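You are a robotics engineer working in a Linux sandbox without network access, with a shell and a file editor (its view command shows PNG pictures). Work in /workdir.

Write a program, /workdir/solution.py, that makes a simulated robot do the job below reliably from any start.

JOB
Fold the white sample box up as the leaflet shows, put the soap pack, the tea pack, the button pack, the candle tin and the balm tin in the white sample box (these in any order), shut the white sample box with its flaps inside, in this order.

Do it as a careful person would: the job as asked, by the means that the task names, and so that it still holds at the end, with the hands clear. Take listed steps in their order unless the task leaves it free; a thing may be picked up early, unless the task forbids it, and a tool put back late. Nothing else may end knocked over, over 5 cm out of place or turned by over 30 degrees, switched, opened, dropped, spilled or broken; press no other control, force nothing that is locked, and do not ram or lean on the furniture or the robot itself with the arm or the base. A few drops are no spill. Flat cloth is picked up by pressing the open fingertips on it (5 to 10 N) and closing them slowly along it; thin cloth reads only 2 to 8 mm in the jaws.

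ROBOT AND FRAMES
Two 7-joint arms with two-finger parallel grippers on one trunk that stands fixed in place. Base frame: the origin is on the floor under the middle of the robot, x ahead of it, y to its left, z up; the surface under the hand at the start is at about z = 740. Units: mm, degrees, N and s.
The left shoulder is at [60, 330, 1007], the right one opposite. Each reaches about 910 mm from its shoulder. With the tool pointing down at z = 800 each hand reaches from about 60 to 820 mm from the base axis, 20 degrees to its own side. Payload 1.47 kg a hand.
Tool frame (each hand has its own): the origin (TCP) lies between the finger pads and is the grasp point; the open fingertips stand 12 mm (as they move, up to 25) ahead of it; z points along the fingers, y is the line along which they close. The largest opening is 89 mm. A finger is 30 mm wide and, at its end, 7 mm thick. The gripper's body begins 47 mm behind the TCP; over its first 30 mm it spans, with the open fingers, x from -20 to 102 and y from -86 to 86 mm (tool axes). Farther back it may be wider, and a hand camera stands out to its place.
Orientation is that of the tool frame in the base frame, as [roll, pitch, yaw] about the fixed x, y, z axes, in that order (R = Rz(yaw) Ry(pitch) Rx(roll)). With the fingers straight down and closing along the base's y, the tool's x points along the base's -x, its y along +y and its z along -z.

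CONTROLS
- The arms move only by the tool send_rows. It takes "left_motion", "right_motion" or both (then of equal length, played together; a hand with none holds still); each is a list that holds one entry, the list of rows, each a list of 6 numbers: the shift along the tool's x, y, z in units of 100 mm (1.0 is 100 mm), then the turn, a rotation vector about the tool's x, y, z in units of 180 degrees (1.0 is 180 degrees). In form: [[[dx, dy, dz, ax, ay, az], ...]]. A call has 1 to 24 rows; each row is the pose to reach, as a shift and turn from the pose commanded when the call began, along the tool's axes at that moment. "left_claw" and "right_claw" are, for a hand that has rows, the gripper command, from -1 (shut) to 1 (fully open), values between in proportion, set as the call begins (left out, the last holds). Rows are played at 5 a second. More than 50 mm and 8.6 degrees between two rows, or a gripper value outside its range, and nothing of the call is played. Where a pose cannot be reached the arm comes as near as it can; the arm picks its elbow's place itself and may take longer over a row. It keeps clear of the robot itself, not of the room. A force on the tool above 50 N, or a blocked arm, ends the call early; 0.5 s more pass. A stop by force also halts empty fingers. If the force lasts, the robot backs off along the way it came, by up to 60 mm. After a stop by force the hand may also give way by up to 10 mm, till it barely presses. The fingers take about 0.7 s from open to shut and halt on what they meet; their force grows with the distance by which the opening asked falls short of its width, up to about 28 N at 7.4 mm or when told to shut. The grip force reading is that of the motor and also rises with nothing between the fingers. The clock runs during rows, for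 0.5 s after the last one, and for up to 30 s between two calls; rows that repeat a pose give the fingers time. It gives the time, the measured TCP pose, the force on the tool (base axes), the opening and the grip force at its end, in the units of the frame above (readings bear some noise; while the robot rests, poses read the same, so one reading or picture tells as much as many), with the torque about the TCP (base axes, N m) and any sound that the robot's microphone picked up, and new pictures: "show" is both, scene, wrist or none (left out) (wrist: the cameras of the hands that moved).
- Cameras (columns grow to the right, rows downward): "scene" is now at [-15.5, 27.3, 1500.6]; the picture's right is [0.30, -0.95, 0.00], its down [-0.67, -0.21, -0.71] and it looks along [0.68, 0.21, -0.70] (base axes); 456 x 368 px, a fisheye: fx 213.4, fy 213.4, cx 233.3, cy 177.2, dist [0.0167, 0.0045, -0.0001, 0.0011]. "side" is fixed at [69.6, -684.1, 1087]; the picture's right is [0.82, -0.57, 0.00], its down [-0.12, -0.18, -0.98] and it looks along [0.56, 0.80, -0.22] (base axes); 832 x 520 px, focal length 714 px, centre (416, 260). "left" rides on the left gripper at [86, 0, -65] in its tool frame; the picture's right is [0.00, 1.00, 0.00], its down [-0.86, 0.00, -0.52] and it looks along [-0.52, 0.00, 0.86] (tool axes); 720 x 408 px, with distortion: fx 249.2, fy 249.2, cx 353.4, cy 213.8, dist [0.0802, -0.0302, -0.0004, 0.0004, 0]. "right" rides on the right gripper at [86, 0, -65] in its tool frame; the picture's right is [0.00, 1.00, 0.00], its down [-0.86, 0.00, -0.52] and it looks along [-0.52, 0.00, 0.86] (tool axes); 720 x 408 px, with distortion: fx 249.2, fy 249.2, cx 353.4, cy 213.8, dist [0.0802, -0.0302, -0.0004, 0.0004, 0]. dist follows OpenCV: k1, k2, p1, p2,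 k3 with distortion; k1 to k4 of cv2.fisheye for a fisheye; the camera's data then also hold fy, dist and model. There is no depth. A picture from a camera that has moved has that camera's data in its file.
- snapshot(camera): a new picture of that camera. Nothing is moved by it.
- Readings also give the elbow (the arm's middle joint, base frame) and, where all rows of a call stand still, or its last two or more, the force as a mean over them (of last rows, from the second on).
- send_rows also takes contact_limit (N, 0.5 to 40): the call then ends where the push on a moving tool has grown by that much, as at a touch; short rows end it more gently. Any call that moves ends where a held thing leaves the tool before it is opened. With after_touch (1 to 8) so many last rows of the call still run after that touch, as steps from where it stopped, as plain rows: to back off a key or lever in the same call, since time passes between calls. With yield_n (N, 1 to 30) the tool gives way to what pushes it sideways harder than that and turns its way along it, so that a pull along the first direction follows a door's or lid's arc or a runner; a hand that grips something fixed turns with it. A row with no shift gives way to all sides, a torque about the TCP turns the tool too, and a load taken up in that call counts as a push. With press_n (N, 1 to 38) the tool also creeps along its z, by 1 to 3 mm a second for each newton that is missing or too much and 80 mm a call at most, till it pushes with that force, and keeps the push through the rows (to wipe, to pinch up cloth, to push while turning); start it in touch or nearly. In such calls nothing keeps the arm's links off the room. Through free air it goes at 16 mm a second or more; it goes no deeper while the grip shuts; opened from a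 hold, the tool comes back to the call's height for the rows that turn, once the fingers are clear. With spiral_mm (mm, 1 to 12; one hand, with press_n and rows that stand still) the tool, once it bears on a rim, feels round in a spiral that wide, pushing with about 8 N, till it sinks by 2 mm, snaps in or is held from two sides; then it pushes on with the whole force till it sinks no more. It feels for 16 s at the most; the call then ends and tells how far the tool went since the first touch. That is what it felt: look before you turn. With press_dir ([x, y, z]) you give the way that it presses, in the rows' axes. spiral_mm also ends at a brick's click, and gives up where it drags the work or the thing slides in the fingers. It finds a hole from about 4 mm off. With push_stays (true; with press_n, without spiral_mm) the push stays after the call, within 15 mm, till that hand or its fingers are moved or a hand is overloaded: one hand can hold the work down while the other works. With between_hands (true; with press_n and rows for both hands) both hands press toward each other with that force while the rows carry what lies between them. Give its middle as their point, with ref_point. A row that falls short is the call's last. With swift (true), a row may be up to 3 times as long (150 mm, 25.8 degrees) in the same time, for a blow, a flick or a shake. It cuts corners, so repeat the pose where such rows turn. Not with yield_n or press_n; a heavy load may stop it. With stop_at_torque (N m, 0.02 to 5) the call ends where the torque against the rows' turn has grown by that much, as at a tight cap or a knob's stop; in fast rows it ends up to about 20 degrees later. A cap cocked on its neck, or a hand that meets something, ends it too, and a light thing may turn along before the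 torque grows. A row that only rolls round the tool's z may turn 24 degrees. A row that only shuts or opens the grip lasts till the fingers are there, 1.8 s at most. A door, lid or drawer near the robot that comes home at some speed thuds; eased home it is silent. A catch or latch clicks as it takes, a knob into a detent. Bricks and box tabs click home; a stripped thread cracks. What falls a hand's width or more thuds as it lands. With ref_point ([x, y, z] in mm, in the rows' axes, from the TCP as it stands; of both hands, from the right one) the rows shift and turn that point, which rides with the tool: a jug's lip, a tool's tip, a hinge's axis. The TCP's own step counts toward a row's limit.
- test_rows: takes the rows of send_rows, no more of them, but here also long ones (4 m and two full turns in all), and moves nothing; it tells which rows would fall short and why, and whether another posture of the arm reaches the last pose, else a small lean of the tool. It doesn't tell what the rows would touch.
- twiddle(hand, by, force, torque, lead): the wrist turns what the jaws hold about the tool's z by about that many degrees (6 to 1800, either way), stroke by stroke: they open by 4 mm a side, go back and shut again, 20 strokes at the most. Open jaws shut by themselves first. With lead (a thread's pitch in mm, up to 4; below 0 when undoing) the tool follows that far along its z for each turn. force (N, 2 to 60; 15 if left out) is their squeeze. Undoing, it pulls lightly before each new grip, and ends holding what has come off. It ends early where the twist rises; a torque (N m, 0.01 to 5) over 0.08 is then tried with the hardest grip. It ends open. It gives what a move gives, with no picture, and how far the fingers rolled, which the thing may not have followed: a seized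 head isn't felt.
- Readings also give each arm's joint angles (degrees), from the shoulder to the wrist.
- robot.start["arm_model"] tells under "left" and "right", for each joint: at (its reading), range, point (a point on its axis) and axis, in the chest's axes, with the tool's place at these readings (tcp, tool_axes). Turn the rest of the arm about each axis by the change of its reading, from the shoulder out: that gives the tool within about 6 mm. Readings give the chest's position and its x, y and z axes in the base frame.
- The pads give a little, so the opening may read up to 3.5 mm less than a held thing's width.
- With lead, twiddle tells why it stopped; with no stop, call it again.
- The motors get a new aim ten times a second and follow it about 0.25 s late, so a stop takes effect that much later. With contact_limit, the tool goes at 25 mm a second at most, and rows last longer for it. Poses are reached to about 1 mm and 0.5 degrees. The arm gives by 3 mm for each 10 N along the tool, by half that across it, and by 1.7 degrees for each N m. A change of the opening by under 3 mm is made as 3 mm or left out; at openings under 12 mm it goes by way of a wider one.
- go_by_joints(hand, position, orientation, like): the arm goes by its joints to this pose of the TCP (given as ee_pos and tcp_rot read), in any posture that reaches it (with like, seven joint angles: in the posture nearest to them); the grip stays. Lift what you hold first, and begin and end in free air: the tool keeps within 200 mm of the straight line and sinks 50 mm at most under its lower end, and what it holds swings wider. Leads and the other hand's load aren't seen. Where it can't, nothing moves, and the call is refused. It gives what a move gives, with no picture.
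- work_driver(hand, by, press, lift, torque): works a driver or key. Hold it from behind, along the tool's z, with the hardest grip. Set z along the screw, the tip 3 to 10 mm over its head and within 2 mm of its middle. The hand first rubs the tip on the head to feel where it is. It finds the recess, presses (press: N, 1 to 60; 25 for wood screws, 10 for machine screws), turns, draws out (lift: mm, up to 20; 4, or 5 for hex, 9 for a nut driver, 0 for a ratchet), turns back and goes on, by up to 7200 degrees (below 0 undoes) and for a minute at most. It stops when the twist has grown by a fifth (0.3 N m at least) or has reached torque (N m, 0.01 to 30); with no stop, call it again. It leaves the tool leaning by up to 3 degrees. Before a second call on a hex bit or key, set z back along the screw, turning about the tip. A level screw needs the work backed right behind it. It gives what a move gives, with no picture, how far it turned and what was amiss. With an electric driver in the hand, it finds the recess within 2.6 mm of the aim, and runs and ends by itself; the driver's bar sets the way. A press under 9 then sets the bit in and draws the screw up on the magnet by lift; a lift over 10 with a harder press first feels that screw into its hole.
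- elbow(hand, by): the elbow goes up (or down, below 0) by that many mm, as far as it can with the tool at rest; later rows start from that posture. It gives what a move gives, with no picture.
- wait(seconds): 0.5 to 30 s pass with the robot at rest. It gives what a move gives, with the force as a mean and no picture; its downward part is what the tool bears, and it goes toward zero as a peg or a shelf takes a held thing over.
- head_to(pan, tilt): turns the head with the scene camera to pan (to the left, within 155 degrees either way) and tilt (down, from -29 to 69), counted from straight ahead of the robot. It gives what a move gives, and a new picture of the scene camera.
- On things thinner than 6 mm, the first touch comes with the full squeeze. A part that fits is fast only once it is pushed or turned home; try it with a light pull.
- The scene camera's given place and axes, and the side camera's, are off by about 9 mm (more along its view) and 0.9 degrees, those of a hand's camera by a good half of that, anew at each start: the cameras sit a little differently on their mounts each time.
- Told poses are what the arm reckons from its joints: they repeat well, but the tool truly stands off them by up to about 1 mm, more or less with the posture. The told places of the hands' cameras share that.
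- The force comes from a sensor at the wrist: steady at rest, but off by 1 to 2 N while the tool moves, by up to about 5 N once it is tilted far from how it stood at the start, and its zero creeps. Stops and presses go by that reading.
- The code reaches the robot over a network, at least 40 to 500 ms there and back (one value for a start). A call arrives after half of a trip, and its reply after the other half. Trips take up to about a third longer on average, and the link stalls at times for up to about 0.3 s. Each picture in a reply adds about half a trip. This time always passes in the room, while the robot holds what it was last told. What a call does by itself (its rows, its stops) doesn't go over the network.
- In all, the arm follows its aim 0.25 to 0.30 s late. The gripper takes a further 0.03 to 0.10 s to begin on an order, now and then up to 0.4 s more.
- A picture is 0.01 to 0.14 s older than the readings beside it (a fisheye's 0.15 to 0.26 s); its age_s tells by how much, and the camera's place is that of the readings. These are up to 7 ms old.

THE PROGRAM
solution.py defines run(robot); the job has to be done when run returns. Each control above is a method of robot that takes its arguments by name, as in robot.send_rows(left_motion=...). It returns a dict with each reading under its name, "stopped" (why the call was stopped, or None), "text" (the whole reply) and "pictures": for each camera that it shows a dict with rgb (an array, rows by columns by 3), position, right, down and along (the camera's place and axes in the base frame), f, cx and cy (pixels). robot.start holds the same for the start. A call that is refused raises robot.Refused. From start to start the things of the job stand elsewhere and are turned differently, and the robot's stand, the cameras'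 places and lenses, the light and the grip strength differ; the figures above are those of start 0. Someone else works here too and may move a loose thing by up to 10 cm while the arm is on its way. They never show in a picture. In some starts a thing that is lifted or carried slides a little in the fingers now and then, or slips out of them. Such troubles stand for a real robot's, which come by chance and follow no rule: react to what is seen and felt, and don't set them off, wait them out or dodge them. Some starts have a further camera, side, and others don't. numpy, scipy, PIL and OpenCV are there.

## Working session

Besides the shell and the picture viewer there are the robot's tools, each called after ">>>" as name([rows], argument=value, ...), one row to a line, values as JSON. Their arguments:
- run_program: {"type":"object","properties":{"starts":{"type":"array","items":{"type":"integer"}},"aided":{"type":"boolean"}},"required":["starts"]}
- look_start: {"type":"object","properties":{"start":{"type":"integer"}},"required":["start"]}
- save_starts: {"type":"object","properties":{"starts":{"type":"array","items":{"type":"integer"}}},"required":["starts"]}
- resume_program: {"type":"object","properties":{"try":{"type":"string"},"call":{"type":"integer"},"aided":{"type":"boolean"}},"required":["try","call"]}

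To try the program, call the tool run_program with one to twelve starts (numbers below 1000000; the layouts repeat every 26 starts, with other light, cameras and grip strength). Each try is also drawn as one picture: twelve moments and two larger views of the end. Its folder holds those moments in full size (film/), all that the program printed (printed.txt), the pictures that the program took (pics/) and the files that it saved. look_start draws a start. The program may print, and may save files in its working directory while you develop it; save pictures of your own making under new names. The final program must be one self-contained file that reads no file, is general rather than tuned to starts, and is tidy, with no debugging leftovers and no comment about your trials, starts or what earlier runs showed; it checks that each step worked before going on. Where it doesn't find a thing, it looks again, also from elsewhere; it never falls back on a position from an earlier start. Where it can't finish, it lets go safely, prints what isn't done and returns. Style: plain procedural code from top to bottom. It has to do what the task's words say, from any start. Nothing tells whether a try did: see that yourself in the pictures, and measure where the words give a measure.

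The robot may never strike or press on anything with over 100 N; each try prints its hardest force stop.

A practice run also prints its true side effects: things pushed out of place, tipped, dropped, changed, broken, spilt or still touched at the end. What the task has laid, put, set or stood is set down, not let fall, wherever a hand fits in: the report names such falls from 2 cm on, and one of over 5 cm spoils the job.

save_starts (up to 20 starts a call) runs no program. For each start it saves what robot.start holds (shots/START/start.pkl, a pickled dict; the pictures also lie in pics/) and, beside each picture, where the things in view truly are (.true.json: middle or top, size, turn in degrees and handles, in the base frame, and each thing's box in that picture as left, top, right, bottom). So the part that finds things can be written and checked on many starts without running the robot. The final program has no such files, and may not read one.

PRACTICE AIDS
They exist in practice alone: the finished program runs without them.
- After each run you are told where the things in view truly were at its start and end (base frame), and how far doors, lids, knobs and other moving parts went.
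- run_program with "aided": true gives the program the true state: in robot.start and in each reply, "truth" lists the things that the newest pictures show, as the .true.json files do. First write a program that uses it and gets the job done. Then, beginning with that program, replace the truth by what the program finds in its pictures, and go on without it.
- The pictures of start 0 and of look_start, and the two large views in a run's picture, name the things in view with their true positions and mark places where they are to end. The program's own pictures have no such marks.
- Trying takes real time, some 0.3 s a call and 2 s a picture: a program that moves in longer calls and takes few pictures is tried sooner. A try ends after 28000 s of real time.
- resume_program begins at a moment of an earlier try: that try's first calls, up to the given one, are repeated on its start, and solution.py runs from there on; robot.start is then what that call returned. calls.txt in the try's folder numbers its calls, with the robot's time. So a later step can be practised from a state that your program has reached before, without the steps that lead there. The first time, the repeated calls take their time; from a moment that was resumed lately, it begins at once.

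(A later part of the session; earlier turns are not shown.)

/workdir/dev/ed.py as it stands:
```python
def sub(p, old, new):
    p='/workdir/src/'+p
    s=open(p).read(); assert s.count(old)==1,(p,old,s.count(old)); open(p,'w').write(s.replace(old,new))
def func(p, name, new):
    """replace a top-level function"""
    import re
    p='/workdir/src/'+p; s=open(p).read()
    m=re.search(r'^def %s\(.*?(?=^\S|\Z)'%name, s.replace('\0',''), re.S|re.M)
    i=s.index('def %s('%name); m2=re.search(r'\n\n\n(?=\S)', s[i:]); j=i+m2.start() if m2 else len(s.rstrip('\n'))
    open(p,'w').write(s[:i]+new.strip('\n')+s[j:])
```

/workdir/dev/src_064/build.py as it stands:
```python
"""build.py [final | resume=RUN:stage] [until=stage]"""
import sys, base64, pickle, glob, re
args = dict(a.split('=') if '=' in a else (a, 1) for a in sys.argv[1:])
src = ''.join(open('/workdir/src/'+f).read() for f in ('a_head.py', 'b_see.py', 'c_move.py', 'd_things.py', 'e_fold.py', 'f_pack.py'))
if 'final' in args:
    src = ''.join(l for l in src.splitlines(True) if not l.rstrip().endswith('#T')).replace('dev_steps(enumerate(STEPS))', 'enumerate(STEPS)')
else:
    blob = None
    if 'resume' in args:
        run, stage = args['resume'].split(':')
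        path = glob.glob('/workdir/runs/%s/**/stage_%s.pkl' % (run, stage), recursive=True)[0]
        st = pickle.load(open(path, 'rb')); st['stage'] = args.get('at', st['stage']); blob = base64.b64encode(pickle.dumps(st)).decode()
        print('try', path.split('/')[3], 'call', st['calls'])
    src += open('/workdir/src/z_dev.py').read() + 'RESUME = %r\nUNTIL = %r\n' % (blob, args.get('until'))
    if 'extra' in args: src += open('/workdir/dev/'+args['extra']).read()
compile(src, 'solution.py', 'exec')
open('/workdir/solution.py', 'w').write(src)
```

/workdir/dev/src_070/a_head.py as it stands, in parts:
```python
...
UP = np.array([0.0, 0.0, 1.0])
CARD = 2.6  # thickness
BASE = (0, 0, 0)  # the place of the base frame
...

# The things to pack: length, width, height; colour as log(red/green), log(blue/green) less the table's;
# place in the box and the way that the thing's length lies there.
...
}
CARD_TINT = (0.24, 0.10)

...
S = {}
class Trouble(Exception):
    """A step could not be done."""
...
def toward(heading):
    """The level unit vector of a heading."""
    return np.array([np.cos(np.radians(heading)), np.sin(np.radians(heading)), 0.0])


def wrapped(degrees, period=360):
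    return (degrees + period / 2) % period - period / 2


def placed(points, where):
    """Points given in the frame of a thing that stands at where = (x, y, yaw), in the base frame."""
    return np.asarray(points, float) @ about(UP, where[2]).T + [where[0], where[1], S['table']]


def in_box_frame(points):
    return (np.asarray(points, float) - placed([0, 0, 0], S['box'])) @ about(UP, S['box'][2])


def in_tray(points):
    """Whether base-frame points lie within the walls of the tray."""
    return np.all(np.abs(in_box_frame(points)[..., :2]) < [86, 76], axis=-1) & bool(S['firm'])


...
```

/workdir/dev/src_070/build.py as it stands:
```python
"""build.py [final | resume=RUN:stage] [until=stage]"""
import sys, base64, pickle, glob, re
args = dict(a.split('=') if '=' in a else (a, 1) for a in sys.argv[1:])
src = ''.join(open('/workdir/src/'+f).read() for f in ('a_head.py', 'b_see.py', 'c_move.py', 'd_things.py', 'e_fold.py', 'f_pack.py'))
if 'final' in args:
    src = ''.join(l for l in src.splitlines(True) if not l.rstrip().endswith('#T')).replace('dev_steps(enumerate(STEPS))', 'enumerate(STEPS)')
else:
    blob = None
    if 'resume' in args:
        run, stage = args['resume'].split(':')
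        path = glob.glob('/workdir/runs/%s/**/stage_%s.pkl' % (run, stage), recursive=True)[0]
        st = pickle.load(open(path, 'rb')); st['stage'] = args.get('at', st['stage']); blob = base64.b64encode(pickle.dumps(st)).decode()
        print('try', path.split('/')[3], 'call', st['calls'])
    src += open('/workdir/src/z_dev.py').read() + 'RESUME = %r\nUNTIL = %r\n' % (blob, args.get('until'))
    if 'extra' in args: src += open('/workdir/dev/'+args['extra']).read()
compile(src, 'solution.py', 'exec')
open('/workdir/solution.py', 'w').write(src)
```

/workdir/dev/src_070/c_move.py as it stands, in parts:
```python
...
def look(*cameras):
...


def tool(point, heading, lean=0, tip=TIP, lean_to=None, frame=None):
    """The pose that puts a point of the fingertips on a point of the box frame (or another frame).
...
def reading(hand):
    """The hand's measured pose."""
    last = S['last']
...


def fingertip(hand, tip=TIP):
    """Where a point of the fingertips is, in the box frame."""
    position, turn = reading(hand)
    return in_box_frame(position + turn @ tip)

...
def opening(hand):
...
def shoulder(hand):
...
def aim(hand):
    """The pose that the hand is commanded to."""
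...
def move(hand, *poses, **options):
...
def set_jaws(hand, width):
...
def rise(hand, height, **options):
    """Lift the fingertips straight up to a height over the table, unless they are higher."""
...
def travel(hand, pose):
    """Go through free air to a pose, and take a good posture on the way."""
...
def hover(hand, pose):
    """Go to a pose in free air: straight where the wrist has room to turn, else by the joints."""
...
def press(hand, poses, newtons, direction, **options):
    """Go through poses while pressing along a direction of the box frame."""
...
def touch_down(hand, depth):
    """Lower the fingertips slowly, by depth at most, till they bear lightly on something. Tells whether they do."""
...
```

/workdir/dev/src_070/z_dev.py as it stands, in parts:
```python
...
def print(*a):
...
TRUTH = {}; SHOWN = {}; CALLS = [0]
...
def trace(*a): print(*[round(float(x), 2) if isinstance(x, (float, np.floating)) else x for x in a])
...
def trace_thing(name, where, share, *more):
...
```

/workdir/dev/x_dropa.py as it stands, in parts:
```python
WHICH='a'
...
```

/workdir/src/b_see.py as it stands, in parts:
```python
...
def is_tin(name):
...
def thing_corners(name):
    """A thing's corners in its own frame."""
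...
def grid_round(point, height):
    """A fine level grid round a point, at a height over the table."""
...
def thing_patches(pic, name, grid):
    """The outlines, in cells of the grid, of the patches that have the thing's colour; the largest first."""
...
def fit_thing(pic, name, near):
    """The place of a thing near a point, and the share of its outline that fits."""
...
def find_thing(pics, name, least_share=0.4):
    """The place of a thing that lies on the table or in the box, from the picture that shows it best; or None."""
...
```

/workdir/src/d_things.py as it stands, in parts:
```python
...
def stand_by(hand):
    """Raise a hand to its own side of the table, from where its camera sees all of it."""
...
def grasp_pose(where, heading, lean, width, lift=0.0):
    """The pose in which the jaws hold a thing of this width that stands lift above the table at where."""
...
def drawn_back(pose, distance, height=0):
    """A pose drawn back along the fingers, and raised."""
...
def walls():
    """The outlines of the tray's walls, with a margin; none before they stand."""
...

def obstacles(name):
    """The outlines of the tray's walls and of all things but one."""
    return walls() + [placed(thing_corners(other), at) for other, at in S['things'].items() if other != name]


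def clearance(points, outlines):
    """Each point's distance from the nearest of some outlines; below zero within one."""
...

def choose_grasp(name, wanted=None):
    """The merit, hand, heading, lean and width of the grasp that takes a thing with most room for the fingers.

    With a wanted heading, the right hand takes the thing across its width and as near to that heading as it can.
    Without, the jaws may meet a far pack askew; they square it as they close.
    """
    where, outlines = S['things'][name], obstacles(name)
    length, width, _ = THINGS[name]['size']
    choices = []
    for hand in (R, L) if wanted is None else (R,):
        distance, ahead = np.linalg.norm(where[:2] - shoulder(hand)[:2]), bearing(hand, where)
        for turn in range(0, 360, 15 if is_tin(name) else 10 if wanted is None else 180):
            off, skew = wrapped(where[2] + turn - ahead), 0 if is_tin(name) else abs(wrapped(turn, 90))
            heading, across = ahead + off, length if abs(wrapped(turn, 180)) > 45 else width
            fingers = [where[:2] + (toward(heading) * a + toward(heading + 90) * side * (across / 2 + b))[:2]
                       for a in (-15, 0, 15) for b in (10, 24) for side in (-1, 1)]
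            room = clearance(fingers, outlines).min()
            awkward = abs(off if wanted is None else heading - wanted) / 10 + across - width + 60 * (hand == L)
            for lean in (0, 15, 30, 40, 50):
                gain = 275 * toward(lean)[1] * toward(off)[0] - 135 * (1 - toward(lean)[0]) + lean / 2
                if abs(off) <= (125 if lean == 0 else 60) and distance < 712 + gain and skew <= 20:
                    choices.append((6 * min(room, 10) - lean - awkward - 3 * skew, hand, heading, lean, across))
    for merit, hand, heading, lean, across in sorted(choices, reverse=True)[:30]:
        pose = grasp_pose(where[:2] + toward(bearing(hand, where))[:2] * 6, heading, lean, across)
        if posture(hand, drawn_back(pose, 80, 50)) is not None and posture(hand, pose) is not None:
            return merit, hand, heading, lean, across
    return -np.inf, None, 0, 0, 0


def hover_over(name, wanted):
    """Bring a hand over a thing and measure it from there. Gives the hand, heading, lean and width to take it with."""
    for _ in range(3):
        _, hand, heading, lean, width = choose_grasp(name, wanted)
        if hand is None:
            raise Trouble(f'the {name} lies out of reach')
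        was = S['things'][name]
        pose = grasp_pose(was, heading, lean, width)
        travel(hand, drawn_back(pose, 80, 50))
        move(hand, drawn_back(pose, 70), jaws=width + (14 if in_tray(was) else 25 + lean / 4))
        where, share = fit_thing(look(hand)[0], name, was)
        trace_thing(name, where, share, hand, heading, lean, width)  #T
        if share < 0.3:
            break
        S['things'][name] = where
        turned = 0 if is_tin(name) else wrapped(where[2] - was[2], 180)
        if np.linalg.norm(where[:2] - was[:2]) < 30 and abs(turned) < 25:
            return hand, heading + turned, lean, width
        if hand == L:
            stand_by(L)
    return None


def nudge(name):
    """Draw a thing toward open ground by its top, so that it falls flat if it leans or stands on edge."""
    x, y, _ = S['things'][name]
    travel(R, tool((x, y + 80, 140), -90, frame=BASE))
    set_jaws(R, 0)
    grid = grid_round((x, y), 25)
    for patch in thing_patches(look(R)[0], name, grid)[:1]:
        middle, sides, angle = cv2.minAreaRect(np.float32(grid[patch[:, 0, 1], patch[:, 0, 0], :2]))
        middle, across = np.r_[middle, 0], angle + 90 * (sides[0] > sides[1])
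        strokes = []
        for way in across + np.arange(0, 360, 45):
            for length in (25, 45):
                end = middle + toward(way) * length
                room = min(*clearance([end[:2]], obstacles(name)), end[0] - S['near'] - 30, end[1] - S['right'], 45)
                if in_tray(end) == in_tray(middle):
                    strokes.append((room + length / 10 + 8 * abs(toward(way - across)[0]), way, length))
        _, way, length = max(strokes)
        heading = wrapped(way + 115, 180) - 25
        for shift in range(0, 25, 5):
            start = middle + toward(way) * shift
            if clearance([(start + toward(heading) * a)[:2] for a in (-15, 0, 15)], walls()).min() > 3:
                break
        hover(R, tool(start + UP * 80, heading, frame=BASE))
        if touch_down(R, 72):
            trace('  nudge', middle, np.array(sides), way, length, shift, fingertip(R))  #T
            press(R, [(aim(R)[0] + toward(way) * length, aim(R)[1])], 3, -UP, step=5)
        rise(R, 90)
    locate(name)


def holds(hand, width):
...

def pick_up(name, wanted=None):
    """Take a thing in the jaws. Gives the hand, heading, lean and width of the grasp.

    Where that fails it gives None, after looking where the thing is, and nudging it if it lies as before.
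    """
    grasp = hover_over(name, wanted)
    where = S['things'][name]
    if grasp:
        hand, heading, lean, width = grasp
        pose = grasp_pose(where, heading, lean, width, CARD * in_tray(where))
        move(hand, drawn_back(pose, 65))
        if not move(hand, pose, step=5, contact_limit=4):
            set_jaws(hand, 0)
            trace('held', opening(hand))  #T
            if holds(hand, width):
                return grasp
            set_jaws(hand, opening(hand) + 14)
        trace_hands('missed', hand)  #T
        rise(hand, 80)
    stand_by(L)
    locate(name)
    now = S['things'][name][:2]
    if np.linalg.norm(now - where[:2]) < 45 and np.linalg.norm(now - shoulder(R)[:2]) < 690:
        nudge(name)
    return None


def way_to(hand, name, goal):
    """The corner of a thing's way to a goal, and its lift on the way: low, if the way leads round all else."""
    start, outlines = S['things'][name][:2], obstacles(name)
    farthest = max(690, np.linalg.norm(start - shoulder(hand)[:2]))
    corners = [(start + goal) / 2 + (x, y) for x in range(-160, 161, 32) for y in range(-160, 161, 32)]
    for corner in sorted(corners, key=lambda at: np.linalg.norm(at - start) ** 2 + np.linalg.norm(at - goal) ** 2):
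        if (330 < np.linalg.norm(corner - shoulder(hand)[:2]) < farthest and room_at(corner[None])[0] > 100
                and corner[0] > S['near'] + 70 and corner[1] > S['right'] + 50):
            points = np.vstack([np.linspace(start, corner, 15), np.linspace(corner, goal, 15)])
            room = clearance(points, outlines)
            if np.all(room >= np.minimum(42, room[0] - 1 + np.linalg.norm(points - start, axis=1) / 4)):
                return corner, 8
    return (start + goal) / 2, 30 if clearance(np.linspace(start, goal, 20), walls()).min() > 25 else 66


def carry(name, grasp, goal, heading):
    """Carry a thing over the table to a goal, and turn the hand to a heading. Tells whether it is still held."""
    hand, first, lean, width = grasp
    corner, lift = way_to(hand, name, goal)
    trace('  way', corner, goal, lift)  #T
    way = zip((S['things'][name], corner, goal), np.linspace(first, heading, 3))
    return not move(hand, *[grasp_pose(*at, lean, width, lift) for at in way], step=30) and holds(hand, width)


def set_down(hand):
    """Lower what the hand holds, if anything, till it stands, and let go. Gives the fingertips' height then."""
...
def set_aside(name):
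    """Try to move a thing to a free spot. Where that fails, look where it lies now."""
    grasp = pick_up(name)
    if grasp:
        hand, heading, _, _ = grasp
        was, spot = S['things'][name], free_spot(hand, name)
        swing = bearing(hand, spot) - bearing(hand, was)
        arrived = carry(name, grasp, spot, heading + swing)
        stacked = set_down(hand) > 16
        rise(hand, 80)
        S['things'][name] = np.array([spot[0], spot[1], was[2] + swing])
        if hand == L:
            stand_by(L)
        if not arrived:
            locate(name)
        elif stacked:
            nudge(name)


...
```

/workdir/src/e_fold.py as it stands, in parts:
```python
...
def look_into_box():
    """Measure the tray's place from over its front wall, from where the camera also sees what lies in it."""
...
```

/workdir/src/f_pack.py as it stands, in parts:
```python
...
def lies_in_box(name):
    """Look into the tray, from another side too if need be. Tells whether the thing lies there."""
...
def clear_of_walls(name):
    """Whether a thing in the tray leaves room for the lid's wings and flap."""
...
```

```bash
cd /workdir/runs; for s in 45 24; do cat 075_start$s/log.txt | cut -c1-130; done; grep -h "STOP\|miss\|lost\|way\|nudge\|mounts" 075_start44/log.txt 075_start21/log.txt; cd ../src; python3 build.py resume=071_start40:pack extra=x_dropa.py
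```

```text
== look_round @0 t=0 cpu 1
box [512.3 205.4  78.9] 0.96 err [ 0.3 -0.6 -0.1]  @17
mounts [ 3.4 -1.8 -4.7  0.6 -0.3  0.7] [-4.2 -5.   8.4  0.5  1.   0. ]
soap p [615.3 -21.9 106.5] 1.00 err [ 1.3 -0.9  0.5] @18
tea pa [ 720.2 -145.9  159.8] 1.00 err [-0.8  0.1 -5.2] @18
button [852.8 -38.1 -18. ] 1.00 err [-3.2 -4.1 -3. ] @18
candle [708.1   6.8  -0.1] 1.00 err [-1.9 -2.2 -0. ] @18
balm t [512.  -28.4  19.2] 1.00 err [ 1.  -5.4 -0. ] @18
table 739.9 238.0 -546.0
== clear_the_ground @18 t=27 cpu 4
balm t [512.3 -18.4   5. ] 0.77 err [ 1.3  4.6 -0. ] right 34 0 45 @22
held 44.8
  way [ 601.1 -209.2] [ 690 -400] 8
  set down 5.75 [-0.2  0.1 -0.1]
tea pa [ 725.4 -142.8  165.9] 0.84 err [4.4 3.2 0.9] right -20 0 44 @33
held 43.2
  way [ 647.7 -271.4] [ 570 -400] 8
  set down 4.64 [-0.5 -0.3  0.3]
soap p [612.6 -20.1 107. ] 1.00 err [-1.4  0.9  1. ] right 107 0 40 @44
held 40.0
  way [ 541.3 -210. ] [ 470 -400] 8
  set down 5.14 [-0.1 -0.1  0.1]
candle [710.   13.6  -1.7] 0.98 err [ 0.   4.6 -0. ] right 30 15 45 @55
held 44.8
  way [ 540.  -193.2] [ 370 -400] 8
  set down 5.74 [-0.1 -0.   0.2]
button [860.1 -30.5 -15.6] 1.00 err [ 4.1  3.5 -0.6] right -18 50 36 @66
held 35.6
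  way [ 775.1 -165.2] [ 690 -300] 8
  set down 10.27 [-0.5  0.6 -0.7]
soap p [ 475.3 -400.5   69.3] 1.00 err [3.3 1.5 0.3] @77
tea pa [ 569.2 -396.8  143.9] 1.00 err [3.2 1.2 1.9] @77
button [ 690.1 -298.4  -32.5] 1.00 err [1.1 0.6 0.5] @77
candle [ 370.4 -397.6   -3. ] 1.00 err [ 4.4  1.4 -0. ] @77
balm t [ 689.4 -396.4  -35.3] 1.00 err [ 1.4  2.6 -0. ] @77
== bring_blank @77 t=140 cpu 9
box [407.5  79.4  31.2] 0.80 err [ 1.5 -1.6  0.2]  @88
box [462.3  78.5  30.6] 0.84 err [ 1.3 -1.5 -0.4]  @97
box [361.8  59.6   0.5] 0.68 err [ 0.8 -1.4  0.5]  @106
box [476.7  24.8  -1.1] 1.00 err [ 0.7 -1.2 -0.1]  @115
== calibrate @115 t=227 cpu 12
box [476.2  25.1  -1.1] 1.00 err [ 0.2 -0.9 -0.1]  @132
mounts [ 4.2 -0.8 -5.   0.7 -0.4  0.7] [ 0.2 -4.   4.8  0.6  0.5  0.1]
== end @132 t=256 cpu 13
The box is folded, packed and shut.
== look_round @0 t=0 cpu 1
box [506.9 136.4  86.8] 0.95 err [ 0.9 -0.6 -0.2]  @17
mounts [ 2.1  1.4  4.9  0.2 -0.1 -0.6] [-3.2 -3.   8.8 -0.6 -0.1  0.3]
soap p [679.1 -47.4  54.6] 1.00 err [ 0.1 -2.4  1.6] @18
tea pa [ 696.6 -137.3  -10.2] 1.00 err [ 0.6 -2.3 -6.2] @18
button [558.6 -48.7  -4.3] 1.00 err [ 0.6 -0.7  3.7] @18
candle [ 717.4 -206.5    0.5] 1.00 err [-0.6 -0.5 -0. ] @18
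balm t [766.1 155.3  29.7] 1.00 err [-1.9 -9.7 -0. ] @18
table 740.3 292.0 -510.0
== clear_the_ground @18 t=28 cpu 4
soap p [678.4 -40.6  53.7] 0.86 err [-0.6  4.4  0.7] right 55 0 40 @22
held 39.9
  way [ 588.2 -124.3] [ 690 -400] 8
  set down 5.39 [-0.   0.1  0.7]
button [562.9 -43.3 172.3] 0.82 err [4.9 4.7 0.3] right -4 0 36 @33
held 35.6
  way [ 566.4 -221.7] [ 570 -400] 8
  set down 5.19 [-0.4 -0.3  0. ]
candle [ 717.1 -200.7   -8.6] 0.79 err [-0.9  5.3 -0. ] right 61 0 45 @44
held 44.9
  way [ 561.6 -300.4] [ 470 -400] 8
  set down 5.54 [-0.3  0.1  0.4]
tea pa [ 701.4 -131.5   -3.6] 0.98 err [5.4 3.5 0.4] right -10 0 44 @55
held 43.2
  way [ 503.7 -265.8] [ 370 -400] 8
  set down 5.04 [-0.2 -0.1  1.3]
balm t [768.8 169.5  -0.3] 0.96 err [0.8 4.5 0. ] right 30 40 45 @66
held 44.6
  way [729.4 -65.3] [ 690 -300] 8
  set down 4.89 [-0.3  0.4  0.6]
soap p [ 687.6 -399.5  202.5] 1.00 err [1.6 0.5 0.5] @76
tea pa [ 372.7 -397.1  147.9] 1.00 err [ 5.7 -0.1  1.9] @76
button [ 571.8 -395.8  -44.8] 1.00 err [3.8 0.2 1.2] @76
candle [ 471.2 -402.4   -1.5] 1.00 err [4.2 0.6 0. ] @76
balm t [ 687.6 -302.     4.2] 1.00 err [ 0.6 -3.  -0. ] @76
== bring_blank @76 t=146 cpu 9
box [417.2   1.3  39.1] 0.84 err [ 1.2 -1.7  0.1]  @87
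box [490.7  72.6  37. ] 0.78 err [ 0.7 -1.4  0. ]  @96
box [414.1  46.2  11.7] 0.61 err [ 0.1 -1.8 -0.3]  @105
box [443.4  44.3  11.2] 0.75 err [ 0.4 -1.7  0.2]  @114
box [406.2  44.4  -0.5] 0.65 err [ 0.2 -1.6 -0.5]  @122
box [482.5  21.3  -1.7] 1.00 err [ 0.5 -1.7  0.3]  @131
== calibrate @131 t=267 cpu 12
box [482.5  21.6  -1.6] 1.00 err [ 0.5 -1.4  0.4]  @148
mounts [ 1.7  1.7  3.8  0.3 -0.1 -0.6] [ 1.4 -1.3  5.4 -0.5 -0.4  0.1]
== end @148 t=298 cpu 14
The box is folded, packed and shut.
mounts [  0.8   3.8 -11.7  -0.5   0.1   0.3] [-4.7 -3.  -5.7 -0.2  0.6 -0.2]
  way [ 642.1 -308.6] [ 690 -400] 8
  way [ 626.6 -286.4] [ 570 -400] 8
  way [ 384.8 -259.3] [ 400 -400] 8
  way [ 726.8 -190.2] [ 690 -300] 8
mounts [  1.3   5.5 -11.8  -0.4   0.1   0.3] [-4.2 -1.9 -5.7 -0.1  0.4 -0.2]
mounts [ 3.6  1.2 -5.  -0.  -0.  -0.1] [ 1.6 -3.4  1.7 -0.2  0.   0.2]
  way [ 640.3 -252.6] [ 690 -400] 8
  way [ 601.9 -208.4] [ 570 -400] 8
  way [ 596.2 -179.7] [ 470 -400] 8
  way [ 607.9 -197.1] [ 370 -400] 8
  way [ 750.4 -125.3] [ 690 -300] 8
mounts [ 3.1  0.7 -4.6 -0.1  0.  -0.1] [ 1.  -2.3  3.4 -0.1 -0.   0.1]
try 071_start40 call 400
```

>>> resume_program(try="071_start40", call=400, aided=true)

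```text
start 40: the program ran to its end; ended at 2080 s after 831 calls; force stops 0; side effects: button pack was let fall 4 cm into its place; picture: runs/076_start40/film.png
truly, at the start (base frame, mm): white sample box middle [556.0, 205.0, 741.0], turned 22.0 degrees; soap pack middle [476.0, -149.0, 749.0], turned -93.0 degrees; white sample box inside top [556.0, 206.0, 743.0], turned 22.0 degrees; tea pack middle [551.0, -76.0, 749.0], turned -80.0 degrees; button pack middle [422.0, -25.0, 748.0], turned -128.0 degrees; candle tin middle [785.0, -98.0, 749.0], turned -62.0 degrees; balm tin middle [370.0, -113.0, 749.0], turned 70.0 degrees; white sample box left side middle [451.0, 163.0, 741.0], turned to -0.0 degrees (shut 90.0, open 0.0); white sample box left front ear middle [490.0, 68.0, 741.0], turned to -0.0 degrees (shut 90.0, open 0.0); white sample box left back ear middle [413.0, 258.0, 741.0], turned to 0.0 degrees (shut 90.0, open 0.0); white sample box front wall middle [595.0, 109.0, 741.0], turned to -0.0 degrees (shut 90.0, open 0.0); white sample box back wall middle [518.0, 301.0, 741.0], turned to -0.0 degrees (shut 90.0, open 0.0); white sample box wall top middle [606.0, 81.0, 741.0], turned to -0.0 degrees (shut 90.0, open 0.0); white sample box left lid wing middle [385.0, 357.0, 741.0], turned to 0.0 degrees (shut 90.0, open 0.0); white sample box inner wall middle [617.0, 54.0, 741.0], turned to -0.0 degrees (shut 90.0, open 0.0); white sample box lid middle [482.0, 392.0, 741.0], turned to 0.0 degrees (shut 90.0, open 0.0)
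truly, at the end (base frame, mm): white sample box middle [487.0, -90.0, 741.0], turned -12.0 degrees; soap pack middle [439.0, -96.0, 752.0], turned -107.0 degrees; white sample box inside top [487.0, -88.0, 743.0], turned -12.0 degrees; tea pack middle [499.0, -113.0, 752.0], turned 78.0 degrees; button pack middle [432.0, -84.0, 769.0], turned 180.0 degrees; candle tin middle [469.0, -298.0, 749.0], turned -75.0 degrees; balm tin middle [686.0, -300.0, 749.0], turned 38.0 degrees; white sample box wall top middle [472.0, -162.0, 795.0], turned to 87.7 degrees (shut 90.0, open 0.0); white sample box right front ear middle [528.0, -173.0, 768.0], turned to 89.6 degrees (shut 90.0, open 0.0); white sample box front wall middle [471.0, -165.0, 768.0], turned to 89.5 degrees (shut 90.0, open 0.0); white sample box inner wall middle [473.0, -158.0, 769.0], turned to 91.5 degrees (shut 90.0, open 0.0); white sample box lid flap middle [533.0, 132.0, 874.0], turned to 83.4 degrees (shut 90.0, open 0.0); white sample box left front ear middle [415.0, -150.0, 768.0], turned to 89.6 degrees (shut 90.0, open 0.0); white sample box right side middle [572.0, -107.0, 768.0], turned to 89.1 degrees (shut 90.0, open 0.0); white sample box left side middle [402.0, -72.0, 768.0], turned to 89.1 degrees (shut 90.0, open 0.0); white sample box left lid wing middle [441.0, 93.0, 832.0], turned to 88.8 degrees (shut 90.0, open 0.0)
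truly, parts that move: white sample box left side turns from 90 (shut) to 0 (open) degrees: -0 at the start, -0 to 148.1 on the way, 89.1 at the end; white sample box left front ear turns from 90 (shut) to 0 (open) degrees: -0 at the start, -33.5 to 153.3 on the way, 89.6 at the end; white sample box left back ear turns from 90 (shut) to 0 (open) degrees: 0 at the start, -33.5 to 152.3 on the way, 88.6 at the end; white sample box front wall turns from 90 (shut) to 0 (open) degrees: -0 at the start, -0 to 90 on the way, 89.5 at the end; white sample box back wall turns from 90 (shut) to 0 (open) degrees: -0 at the start, -0.2 to 41.3 on the way, 36 at the end; white sample box wall top turns from 90 (shut) to 0 (open) degrees: -0 at the start, -0 to 97.4 on the way, 87.7 at the end; white sample box left lid wing turns from 90 (shut) to 0 (open) degrees: 0 at the start, 0 to 149.7 on the way, 88.8 at the end; white sample box inner wall turns from 90 (shut) to 0 (open) degrees: -0 at the start, -0 to 107.8 on the way, 91.5 at the end
Trouble: the tea pack could not be put in @747
Trouble: the button pack could not be put in @1010
Trouble: the soap pack could not be put in @1227
Not done: packing the five things, shutting the box @1231
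```

```bash
cd /workdir/runs; d=$(ls -d 0*_start40 | tail -1); echo $d; cat $d/log.txt | grep -v '^box\|^gap' | cut -c1-130
```

```text
076_start40
== pack @400 t=808 cpu 1
soap p [ 690.1 -400.2   56.9] 0.91 err [-0.9  1.8 -0.1] right -124 0 40 @407
held 39.9
DROP soap pack -37 -86 -> [ -39.3 -110.4   32. ] @415
  set down 110.05 [-0.8 -0.5  0.5]
soap p [ 421.2 -231.1  129. ] 1.00 err [ -8.8  16.9 -27. ] located 1 @423
soap p [ 420.3 -264.1   63.8] 0.61 err [ -9.7 -16.1  87.8] right 39 0 62 @427
soap p [ 424.2 -267.6  -23.8] 0.48 err [ -5.8 -19.6   0.2] right 64 0 40 @431
soap p [ 405.2 -221.5  -27.9] 0.38 err [-24.8  26.5  -3.9] right -24 0 40 @435
soap p [ 421.1 -232.5  122. ] 1.00 err [ -8.9  15.5 -34. ] located 1 @440
  nudge [ 430.6 -246.9    0. ] [23.4 49.4] 246.19 45 0 [ -36.6 -109.2   61.9]
soap p [ 411.7 -283.2   66.5] 1.00 err [-1.3  1.8  0.5] located 1 @452
soap p [ 412.3 -283.6   66.3] 1.00 err [-0.7  1.4  0.3] right -114 0 40 @456
  missed r [ -56.1 -146.    13.2] F[-2. -0.  2.] 
soap p [ 411.8 -283.5   66.4] 1.00 err [-1.2  1.5  0.4] located 1 @464
  nudge [ 412.5 -284.     0. ] [61.5 40.5] 156.16 25 0 [ -55.8 -146.    18. ]
soap p [ 388.8 -273.2   66.7] 1.00 err [-1.2  2.8  0.7] located 1 @478
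soap p [ 389.6 -273.5   66.3] 1.00 err [-0.4  2.5  0.3] right -113 0 40 @482
held 39.9
DROP soap pack -37 -62 -> [-36.2 -10.2  13. ] @490
  set down 109.87 [-1.  -0.2  0.3]
soap p [ 428.7 -146.2   90.8] 1.00 err [-1.3  1.8 -0.2] located 1 @498
soap p [ 429.3 -147.6   90.4] 0.77 err [-0.7  0.4 -0.6] right -89 0 40 @502
held 39.9
  set down 7.74 [-1.1  0.   1.4]
soap p [ 429.8 -159.9   90.1] 0.85 err [-0.2  1.1 -0.9] @514
tea pa [ 569.5 -304.4   76.2] 0.99 err [-0.5 -0.4  0.2] right -104 0 44 @518
held 43.0
DROP tea pack balm tin 25 -> [ 254.7 -157.1   20. ] @526
  set down 110.07 [-1.2  0.1  0.4]
tea pa [ 720.8 -286.8   93.2] 1.00 err [-2.2  3.2  0.2] located 1 @534
tea pa [ 718.5 -289.5   94.2] 0.78 err [-4.5  0.5  1.2] right 3 0 56 @538
held 55.6
  way [ 736.2 -312.8] [ 690 -400] 8
  set down 4.86 [-1.5  0.4  1.4]
tea pa [ 686.7 -398.9   83.6] 1.00 err [-0.3  0.1 -0.4] right -96 0 44 @549
held 43.0
DROP tea pack 20 -64 -> [ 21.  -57.3  32. ] @557
  set down 110.15 [-1.   0.   0.4]
tea pa [ 482.8 -189.2   90.5] 1.00 err [-5.2  4.8 -3.5] located 1 @565
tea pa [ 488.1 -175.8  180.7] 0.54 err [ 0.1 18.2 86.7] right -89 0 44 @569
tea pa [ 479.3 -209.4    3.2] 0.32 err [ -8.7 -15.4  89.2] right 1 0 44 @573
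tea pa [ 476.4 -201.1  -10.2] 0.38 err [-11.6  -7.1  75.8] right 3 0 44 @577
held 26.9
  missed r [  9.5 -64.4   6.2] F[-1. -0.  0.] 
tea pa [ 489.3 -214.3  166.9] 1.00 err [  3.3 -18.3  82.9] located 3 @589
  nudge [ 484.3 -189.8    0. ] [22.3 52.1] 79.7 45 0 [ 17.7 -53.6  58.6]
tea pa [ 483.7 -152.1  -12.4] 1.00 err [-9.3  6.9 87.6] located 1 @601
tea pa [ 490.6 -158.5   79.9] 0.54 err [-2.4  0.5 -0.1] right -12 0 44 @605
tea pa [ 491.8 -159.3   79.3] 0.74 err [-1.2 -0.3 -0.7] right -100 0 44 @609
  missed r [ 25.5 -22.3  17.7] F[-1. -0.  1.] 
tea pa [ 484.8 -147.7  -11.3] 1.00 err [-8.2 11.3 88.7] located 1 @617
  nudge [ 491.4 -157.5    0. ] [54.6 43.8] 440.54 25 0 [ 25.5 -20.7  20.7]
tea pa [ 486.  -148.8  -10.8] 1.00 err [-9.   6.2 89.2] located 1 @631
tea pa [ 492.4 -154.8   80. ] 0.52 err [-2.6  0.2 -0. ] right -11 0 44 @635
tea pa [ 493.4 -155.7   79.7] 0.74 err [-1.6 -0.7 -0.3] right -100 0 44 @639
  missed r [ 27.8 -19.5  18. ] F[-1. -0.  1.] 
tea pa [ 485.9 -148.6  -11.5] 1.00 err [-9.1  6.4 88.5] located 1 @647
  nudge [ 493. -154.    0.] [54.4 43.4] 440.54 25 0 [ 27.3 -17.4  20.6]
tea pa [ 487.6 -138.6   -9.8] 1.00 err [ -8.4  12.4 -89.8] located 1 @661
tea pa [ 493.4 -150.3   80.4] 0.55 err [-2.6  0.7  0.4] right -10 0 44 @665
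tea pa [ 494.6 -151.4   79.7] 0.72 err [-1.4 -0.4 -0.3] right -100 0 44 @669
  missed r [ 27.7 -14.1  17.9] F[-1. -0.  2.] 
tea pa [ 488.  -139.2   -9.8] 1.00 err [ -8.   11.8 -89.8] located 1 @677
  nudge [ 494.2 -149.8    0. ] [54.9 43.6] 441.03 25 0 [ 28.5 -13.4  20.9]
tea pa [ 489.8 -134.6   -9.5] 1.00 err [-7.2 12.4 89.5] located 1 @691
tea pa [ 495.4 -146.6   80.7] 0.55 err [-1.6  0.4 -0.3] right -10 0 44 @695
tea pa [ 496.2 -147.8   79.5] 0.71 err [-0.8 -0.8 -1.5] right -99 0 44 @699
  missed r [ 30.4 -12.5  17.8] F[-1. -1.  2.] 
tea pa [ 497.1 -129.6   83.6] 1.00 err [ 0.1 17.4  2.6] located 1 @707
  nudge [ 496.3 -145.9    0. ] [54.9 43.6] 441.03 25 0 [29.7 -8.9 20.8]
tea pa [ 498.4 -124.9   82.6] 1.00 err [-0.6 18.1  1.6] located 1 @721
tea pa [ 497.2 -143.5   79.9] 0.59 err [-1.8 -0.5 -1.1] right -97 0 44 @725
  missed r [30.9 -7.  17.9] F[-1. -0.  2.] 
tea pa [ 495.6 -144.7   81.9] 1.00 err [-3.4 -1.7  0.9] located 1 @733
  nudge [ 497.3 -142.2    0. ] [55.1 43.1] 441.25 25 0 [32.1 -5.7 20.7]
tea pa [ 499.8 -119.8   80.8] 1.00 err [-0.2 18.2 -0.2] located 1 @747
Trouble: the tea pack could not be put in
button [ 572.9 -398.1  183.8] 0.87 err [ 0.9  0.9 -0.2] right 3 0 36 @767
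held 35.7
DROP button pack -22 -23 -> [-22.2 -22.5  30. ] @775
  set down 109.6 [-1.1 -0.3  0.8]
button [ 457.7 -117.8  179.3] 1.00 err [-1.3 16.2 -0.7] located 9 @797
button [ 437.8 -140.5   89.9] 0.26 err [-21.2  -6.5  89.9] right -1 0 36 @801
button [ 458.2 -129.4  -12.3] 1.00 err [ -0.8   4.6 -12.3] located 5 @812
  nudge [ 459.4 -132.6    0. ] [38.4 52. ] 90.0 45 0 [-22.4 -21.9  37.9]
button [ 459.3 -127.9   -5.6] 1.00 err [-0.7  0.1 -5.6] located 3 @827
button [ 445.7 -126.1   -0.7] 0.30 err [-14.3   1.9  -0.7] right -6 0 36 @831
  missed r [-36.4 -17.1  19.4] F[-1. -1.  2.] 
button [ 458.5 -112.3  180.3] 1.00 err [-1.5 15.7  0.3] located 9 @853
  nudge [ 460.1 -127.9    0. ] [37.6 52.8] 90.0 45 0 [-22.1 -16.7  37.6]
button [ 457.9 -106.8  178.9] 1.00 err [-3.1 14.2 -1.1] located 1 @866
button [ 439.3 -128.1   88.3] 0.30 err [-21.7  -7.1  88.3] right -1 0 36 @870
button [ 458.8 -104.5  180.8] 1.00 err [-2.2 16.5  0.8] located 9 @889
  nudge [ 460.8 -120.9    0. ] [37.6 52. ] 90.0 45 0 [-23.4  -9.2  37.6]
button [458.8 -98.1 180.5] 1.00 err [-3.2 14.9  1.5] located 1 @902
button [ 447.3 -114.4   -3.3] 0.30 err [-14.7  -1.4  -2.3] right 0 0 36 @906
  missed r [-37.1  -5.5  19.4] F[-0.  0.  2.] 
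button [458.9 -98.8 179.6] 1.00 err [-3.1 14.2  0.6] located 1 @914
  nudge [ 461.9 -113.2    0. ] [37.8 53.1] 133.75 25 0 [-23.2  -1.5  37.8]
button [449.  -88.7  -1. ] 1.00 err [-4.  16.3  1. ] located 1 @928
button None 0.00  right -1 0 36 @932
button [455.1 -96.8 179.9] 1.00 err [2.1 8.2 1.9] located 5 @943
  nudge [ 452.4 -103.9    0. ] [37.2 53.6] 87.34 25 0 [-34.5   5.9  37.7]
button [450.  -82.2  -2.1] 1.00 err [-4.  15.8  0.9] located 1 @956
button [444.2 -98.8  -3.2] 0.26 err [-9.8 -0.8 -0.2] right -2 0 36 @960
button [455.6 -89.4 177.2] 1.00 err [1.6 8.6 0.2] located 5 @971
  nudge [453.5 -97.9   0. ] [37.9 53.5] 87.56 25 0 [-34.4  12.5  37.6]
button [451.4 -72.7 177.6] 1.00 err [-4.6 16.3  0.6] located 1 @984
button [446.5 -89.6  -3.2] 0.41 err [-9.5 -0.6 -0.2] right -2 0 36 @988
  missed r [-42.7  18.9  19.2] F[-1.  1.  3.] 
button [449.6 -72.3 172.6] 1.00 err [-6.4 16.7 -4.4] located 1 @996
  nudge [455.7 -88.7   0. ] [37.9 53.6] 130.6 25 0 [-33.6  21.6  37.7]
button [445.3 -64.1  -1.8] 1.00 err [-4.7 17.9  1.2] located 1 @1010
Trouble: the button pack could not be put in
soap p [443.  -94.7  75.5] 0.28 err [-3.   3.3  3.5] right 0 0 62 @1027
soap p [446.6 -95.   72.3] 1.00 err [0.6 3.  0.3] located 5 @1038
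soap p None 0.00  right 72 0 40 @1042
soap p [446.5 -95.6  70.1] 1.00 err [ 0.5  2.4 -1.9] located 5 @1053
  nudge [ 440.5 -111.     0. ] [32.9 40.8] 207.35 25 0 [-38.  -28.6  37.8]
soap p [446.  -95.6  72.5] 1.00 err [-0.   2.4  0.5] located 5 @1072
soap p None 0.00  right 72 0 40 @1076
soap p [ 662.7 -296.1   -5.3] 1.00 err [ 216.7 -198.1  -77.3] located 3 @1083
soap p None 0.00  right -5 0 40 @1087
soap p [445.4 -94.9  73.4] 1.00 err [-0.6  3.1  1.4] located 5 @1098
soap p None 0.00  right 73 0 40 @1102
soap p [445.9 -94.9  71.3] 1.00 err [-0.1  3.1 -0.7] located 5 @1113
  nudge [ 440.5 -111.2    0. ] [32.1 40.9] 207.9 25 0 [-37.8 -28.4  37.6]
soap p [444.3 -80.2  78.3] 1.00 err [ 0.3 16.8  6.3] located 1 @1126
soap p None 0.00  right 78 0 40 @1130
soap p [443.9 -94.7  72.3] 1.00 err [-0.1  2.3  0.3] located 5 @1141
  nudge [ 438.5 -111.4    0. ] [31.8 41.2] 387.65 25 0 [-39.7 -29.2  37.8]
soap p [ 662.3 -295.5   -6.9] 1.00 err [ 215.3 -199.5  -78.9] located 3 @1156
soap p None 0.00  right -7 0 40 @1160
soap p [447.  -93.1  73.3] 1.00 err [0.  2.9 1.3] located 5 @1171
soap p None 0.00  right 73 0 40 @1175
soap p [446.6 -93.   72.9] 1.00 err [-0.4  3.   0.9] located 5 @1186
  nudge [ 441.7 -108.8    0. ] [33.2 40.5] 207.9 25 0 [-36.9 -25.4  37.8]
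soap p [443.6 -77.5  78.5] 1.00 err [-0.4 18.5  6.5] located 1 @1199
soap p None 0.00  right 79 0 40 @1203
soap p [443.  -93.   73.1] 1.00 err [-1.   3.   1.1] located 5 @1214
  nudge [ 438.5 -109.9    0. ] [32.1 40.3] 207.9 25 0 [-40.4 -27.3  37.7]
soap p [428.9 -84.5 -15.3] 1.00 err [-10.1  11.5 -88.3] located 1 @1227
Trouble: the soap pack could not be put in
Not done: packing the five things, shutting the box
```

```bash
cd /workdir/src; python3 - <<'E'
import sys; sys.path.insert(0,'../dev')
from ed import *
s=open('a_head.py').read()
old=s[s.index("# The things to pack"):s.index("CARD_TINT =")]
sub('a_head.py', old, '''# The things, in the order of packing: length, width, height; colour as log(red/green), log(blue/green) less
# the table's; place in the box and the way that the thing's length lies there.
THINGS = {
    'candle tin': dict(size=(45, 45, 18), tint=(0.45, -0.80), place=(-33, 38), lies=90),
    'balm tin': dict(size=(45, 45, 18), tint=(1.10, 0.05), place=(33, 38), lies=90),
    'soap pack': dict(size=(62, 40, 18), tint=(0.58, 0.19), place=(-37, -23), lies=90),
    'tea pack': dict(size=(56, 44, 18), tint=(-0.27, -0.24), place=(35, -23), lies=90),
    'button pack': dict(size=(50, 36, 17), tint=(-0.20, 0.56), place=(-1, -22), lies=0),
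}
''')
func('d_things.py', 'locate', '''
def look_down(name, near):
    """Measure a thing near a point from straight above, however it lies. Gives its width as seen, or None."""
    for _ in range(2):
        hover(R, tool((near[0], near[1] + 85, 140), -90, frame=BASE))
        grid = grid_round(near, 25)
        patches = thing_patches(look(R)[0], name, grid)
        if not patches or cv2.contourArea(cv2.convexHull(patches[0])) < 600:
            return None
        middle, sides, angle = cv2.minAreaRect(np.float32(grid[patches[0][:, 0, 1], patches[0][:, 0, 0], :2]))
        S['things'][name] = np.array([*middle, angle + 90 * (sides[0] < sides[1])])
        trace_thing(name, S['things'][name], 1, 'from above', *sides)  #T
        if np.linalg.norm(np.subtract(middle, near[:2])) < 15:
            break
        near = middle
    return min(sides)


def locate(name):
    """Look for a thing from the side, then in the tray, then with the other cameras, then from over the table."""
    stand_by(R)
    pics = look(R)
    where = find_thing(pics, name)
    if S['firm'] and (where is None or in_tray(where)) and look_down(name, S['box'] if where is None else where):
        return
    if where is None:
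        pics += look(L, 'scene')
        where = find_thing(pics[1:], name)
    for x, y, heading in ((640, -150, -90), (420, -420, 0), (560, -20, -45), (420, -200, -90), (560, -380, -90)):
        if where is None:
            travel(R, tool((x, y, 300), heading, frame=BASE))
            pics += look(R, 'scene')
            where = find_thing(pics[-2:], name)
    if where is None:
        where = find_thing(pics, name, least_share=0.1)
    if where is None:
        raise Trouble(f'the {name} is not to be seen')
    trace_thing(name, where, 1, 'located', len(pics))  #T
    S['things'][name] = where
''')
func('d_things.py', 'obstacles', '''
def neighbours(name):
    """The outlines of all things but one."""
    return [placed(thing_corners(other), at) for other, at in S['things'].items() if other != name]
''')
sub('d_things.py', '''    where, outlines = S['things'][name], obstacles(name)
    length, width, _ = THINGS[name]['size']
    choices = []
    for hand in (R, L) if wanted is None else (R,):
''', '''    where, gap = S['things'][name], finger_gap(name)
    length, width, _ = THINGS[name]['size']
    choices = []
    for hand in (R, L) if wanted is None and not in_tray(where) else (R,):
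''')
sub('d_things.py', '''for b in (10, 24) for side in (-1, 1)]
            room = clearance(fingers, outlines).min()
''', '''for b in (gap, gap + 12) for side in (-1, 1)]
            room = min(clearance(fingers, walls()).min(), max(clearance(fingers, neighbours(name)).min(), -4))
''')
sub('d_things.py', '''def choose_grasp(name, wanted=None):''', '''def finger_gap(name):
    """How far each finger keeps from a thing as it goes down beside it."""
    return 5 if in_tray(S['things'][name]) else 12


def choose_grasp(name, wanted=None):''')
func('d_things.py', 'hover_over', '''
def hover_over(name, wanted):
    """Bring a hand over a thing and measure it from there. Gives the hand, heading, lean and width to take it with."""
    inside = in_tray(S['things'][name])
    if inside and (look_down(name, S['things'][name]) or 0) < 30:
        return None
    for _ in range(3):
        _, hand, heading, lean, width = choose_grasp(name, wanted)
        if hand is None:
            raise Trouble(f'the {name} lies out of reach')
        was = S['things'][name]
        pose = grasp_pose(was, heading, lean, width)
        travel(hand, drawn_back(pose, 80, 50))
        move(hand, drawn_back(pose, 70), jaws=width + 2 * finger_gap(name) + lean / 4)
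        where, share = (was, 1) if inside else fit_thing(look(hand)[0], name, was)
        trace_thing(name, where, share, hand, heading, lean, width)  #T
        if share < 0.3:
            break
        S['things'][name] = where
        turned = 0 if is_tin(name) else wrapped(where[2] - was[2], 180)
        if np.linalg.norm(where[:2] - was[:2]) < 30 and abs(turned) < 25:
            return hand, heading + turned, lean, width
        if hand == L:
            stand_by(L)
    return None
''')
func('d_things.py', 'nudge', '''
def nudge(name):
    """Draw a thing toward open ground by its top, so that it falls flat if it leans or stands on edge.

    One that lies flat in the tray is left alone: it would only take the tray with it.
    """
    width = look_down(name, S['things'][name])
    middle, across = S['things'][name] * [1, 1, 0], S['things'][name][2] + 90
    if not width or width > 30 and in_tray(middle):
        return
    strokes = []
    for way in across + np.arange(0, 360, 45):
        end = middle + toward(way) * 45
        room = min(*clearance([end[:2]], walls() + neighbours(name)), end[0] - S['near'] - 30, end[1] - S['right'], 45)
        toppling = abs(toward(way - across)[0]) * (width <= 30)
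        strokes.append((room + 40 * toppling + 100 * (in_tray(end) == in_tray(middle)), way))
    way = max(strokes)[1]
    heading = wrapped(way + 115, 180) - 25
    for shift in range(0, 25, 5):
        start = middle + toward(way) * shift
        if clearance([(start + toward(heading) * a)[:2] for a in (-15, 0, 15)], walls()).min() > 3:
            break
    hover(R, tool(start + UP * 80, heading, frame=BASE))
    set_jaws(R, 0)
    if touch_down(R, 72):
        trace('  nudge', way, shift, fingertip(R))  #T
        press(R, [(aim(R)[0] + toward(way) * 45, aim(R)[1])], 3, -UP, step=5)
    rise(R, 90)
    locate(name)
''')
func('d_things.py', 'pick_up', '''
def pick_up(name, wanted=None):
    """Take a thing in the jaws. Gives the grasp's hand, heading, lean and width, and how high the fingers stopped.

    Where that fails it gives None, after looking where the thing is, and nudging it if it lies as before.
    """
    grasp = hover_over(name, wanted)
    where = S['things'][name]
    if grasp:
        hand, heading, lean, width = grasp
        pose = grasp_pose(where, heading, lean, width, CARD * in_tray(where))
        move(hand, drawn_back(pose, 65))
        if move(hand, pose, step=5, contact_limit=4):
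            move(hand, drawn_back(aim(hand), 2))
        set_jaws(hand, 0)
        trace('held', opening(hand), reading(hand)[0][2] - pose[0][2])  #T
        if holds(hand, width):
            return *grasp, max(0, reading(hand)[0][2] - pose[0][2])
        set_jaws(hand, opening(hand) + 10)
        rise(hand, 80)
    stand_by(L)
    locate(name)
    now = S['things'][name][:2]
    if np.linalg.norm(now - where[:2]) < 45 and np.linalg.norm(now - shoulder(R)[:2]) < 670:
        nudge(name)
    return None
''')
sub('d_things.py', "S['things'][name][:2], obstacles(name)", "S['things'][name][:2], walls() + neighbours(name)")
sub('d_things.py', "> 25 else 66", "> 25 else 70")
sub('d_things.py', '''    hand, first, lean, width = grasp
    corner, lift = way_to(hand, name, goal)''', '''    hand, first, lean, width, high = grasp
    corner, lift = way_to(hand, name, goal)''')
sub('d_things.py', '''grasp_pose(*at, lean, width, lift) for at in way], step=30) and holds(hand, width)''', '''grasp_pose(*at, lean, width, high + lift) for at in way], step=30) and holds(hand, width)''')
sub('d_things.py', "        hand, heading, _, _ = grasp\n", "        hand, heading, *_ = grasp\n")
func('f_pack.py','put_in','''
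def lift_in(name, wanted):
    """Carry a thing up to the front wall and over it, and set it down in the tray. Tells whether that went well."""
    grasp = pick_up(name, wanted)
    if not grasp:
        return False
    _, heading, _, width, high = grasp
    x, y = THINGS[name]['place']
    square, lay = S['box'][2] + wanted, S['things'][name]

    def held(y, lift):
        return grasp_pose(placed((x, y, 0), S['box']), square, 0, width, high + lift)

    if in_tray(lay):
        arrived = not move(R, grasp_pose(lay, heading, 0, width, high + 30), held(y, 30), step=20)
    else:
        arrived = (carry(name, grasp, placed((x, -135, 0), S['box'])[:2], square)
                   and not move(R, held(-125, 66), held(y, 66), held(y, 30), step=30) and opening(R) > 12)
    set_down(R)
    rise(R, 75, step=20)
    look_into_box()
    if arrived and lies_in_box(name) and clear_of_walls(name):
        return True
    locate(name)
    return False


def put_in(name):
    """Put a thing in its place in the tray. One that has fallen in and cannot be taken again is left as it lies."""
    wanted = -THINGS[name]['lies']
    for attempt in range(10):
        if attempt > 4 and in_tray(S['things'][name]) and (look_down(name, S['things'][name]) or 0) > 30:
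            return
        if choose_grasp(name, wanted)[0] < 0 and attempt % 2 == 0:
            set_aside(name)
        elif lift_in(name, wanted):
            return
    raise Trouble(f'the {name} could not be put in')
''')
E
cat > ../dev/x_drop.py <<'E'
SCEN = {
 'a': {'candle tin': [(-33,-84,66,-90,0), (-33,-64,66,-90,0)], 'balm tin': [(60,-170,30,-90,70), (-10,30,66,-90,0)],
       'soap pack': [(-37,-80,66,-90,0), (-37,-66,66,-90,0)], 'tea pack': [(35,-62,66,-90,0), (20,-64,66,-90,0)], 'button pack': [(-22,-23,66,0,0), (0,-64,66,0,0)]},
 'b': {'candle tin': [(-33,-76,66,-90,0), (-33,-58,66,-90,0)], 'balm tin': [(33,-70,66,-90,0), (33,-90,66,-90,0)],
       'soap pack': [(-37,-92,66,-90,0), (-37,-52,66,-90,0)], 'tea pack': [(35,-72,66,-90,0), (-10,-23,66,-90,0)], 'button pack': [(0,-80,66,0,0), (0,-58,66,0,0)]},
}
DROPS = SCEN[WHICH]
_carry = carry
def carry(name, grasp, goal, heading):
    if DROPS.get(name) and S['firm'] and abs(in_box_frame([*goal, 0])[1] + 135) < 1:
        x, y, lift, turn, tilt = DROPS[name].pop(0)
        at = placed((y, 0, 0), S['things'][x]) if isinstance(x, str) else placed((x, y, 0), S['box'])
        hand, first, lean, width, _ = grasp
        move(hand, grasp_pose(S['things'][name], first, 0, width, 70), grasp_pose(at, (turn+first)/2, 0, width, 70), grasp_pose(at, turn, tilt, width, 70), grasp_pose(at, turn, tilt, width, lift))
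        set_jaws(hand, width + 16); rise(hand, 110); set_jaws(hand, 0)
        look(R); t = TRUTH.get(name)
        print('DROP', name, x, y, '->', t and in_box_frame(t['centre']), '@%d' % CALLS[0])
        return False
    return _carry(name, grasp, goal, heading)
_put_in = put_in
def put_in(name):
    _put_in(name)
    if DROPS.get(name):
        print('again'); set_aside(name); _put_in(name)
    print('PUT', name, in_box_frame(TRUTH[name]['centre']), 'box', S['box'])
E
(echo "WHICH='a'"; cat ../dev/x_drop.py) > ../dev/x_dropa.py; (echo "WHICH='b'"; cat ../dev/x_drop.py) > ../dev/x_dropb.py
python3 build.py resume=071_start40:pack extra=x_dropa.py
```

```text
try 071_start40 call 400
```

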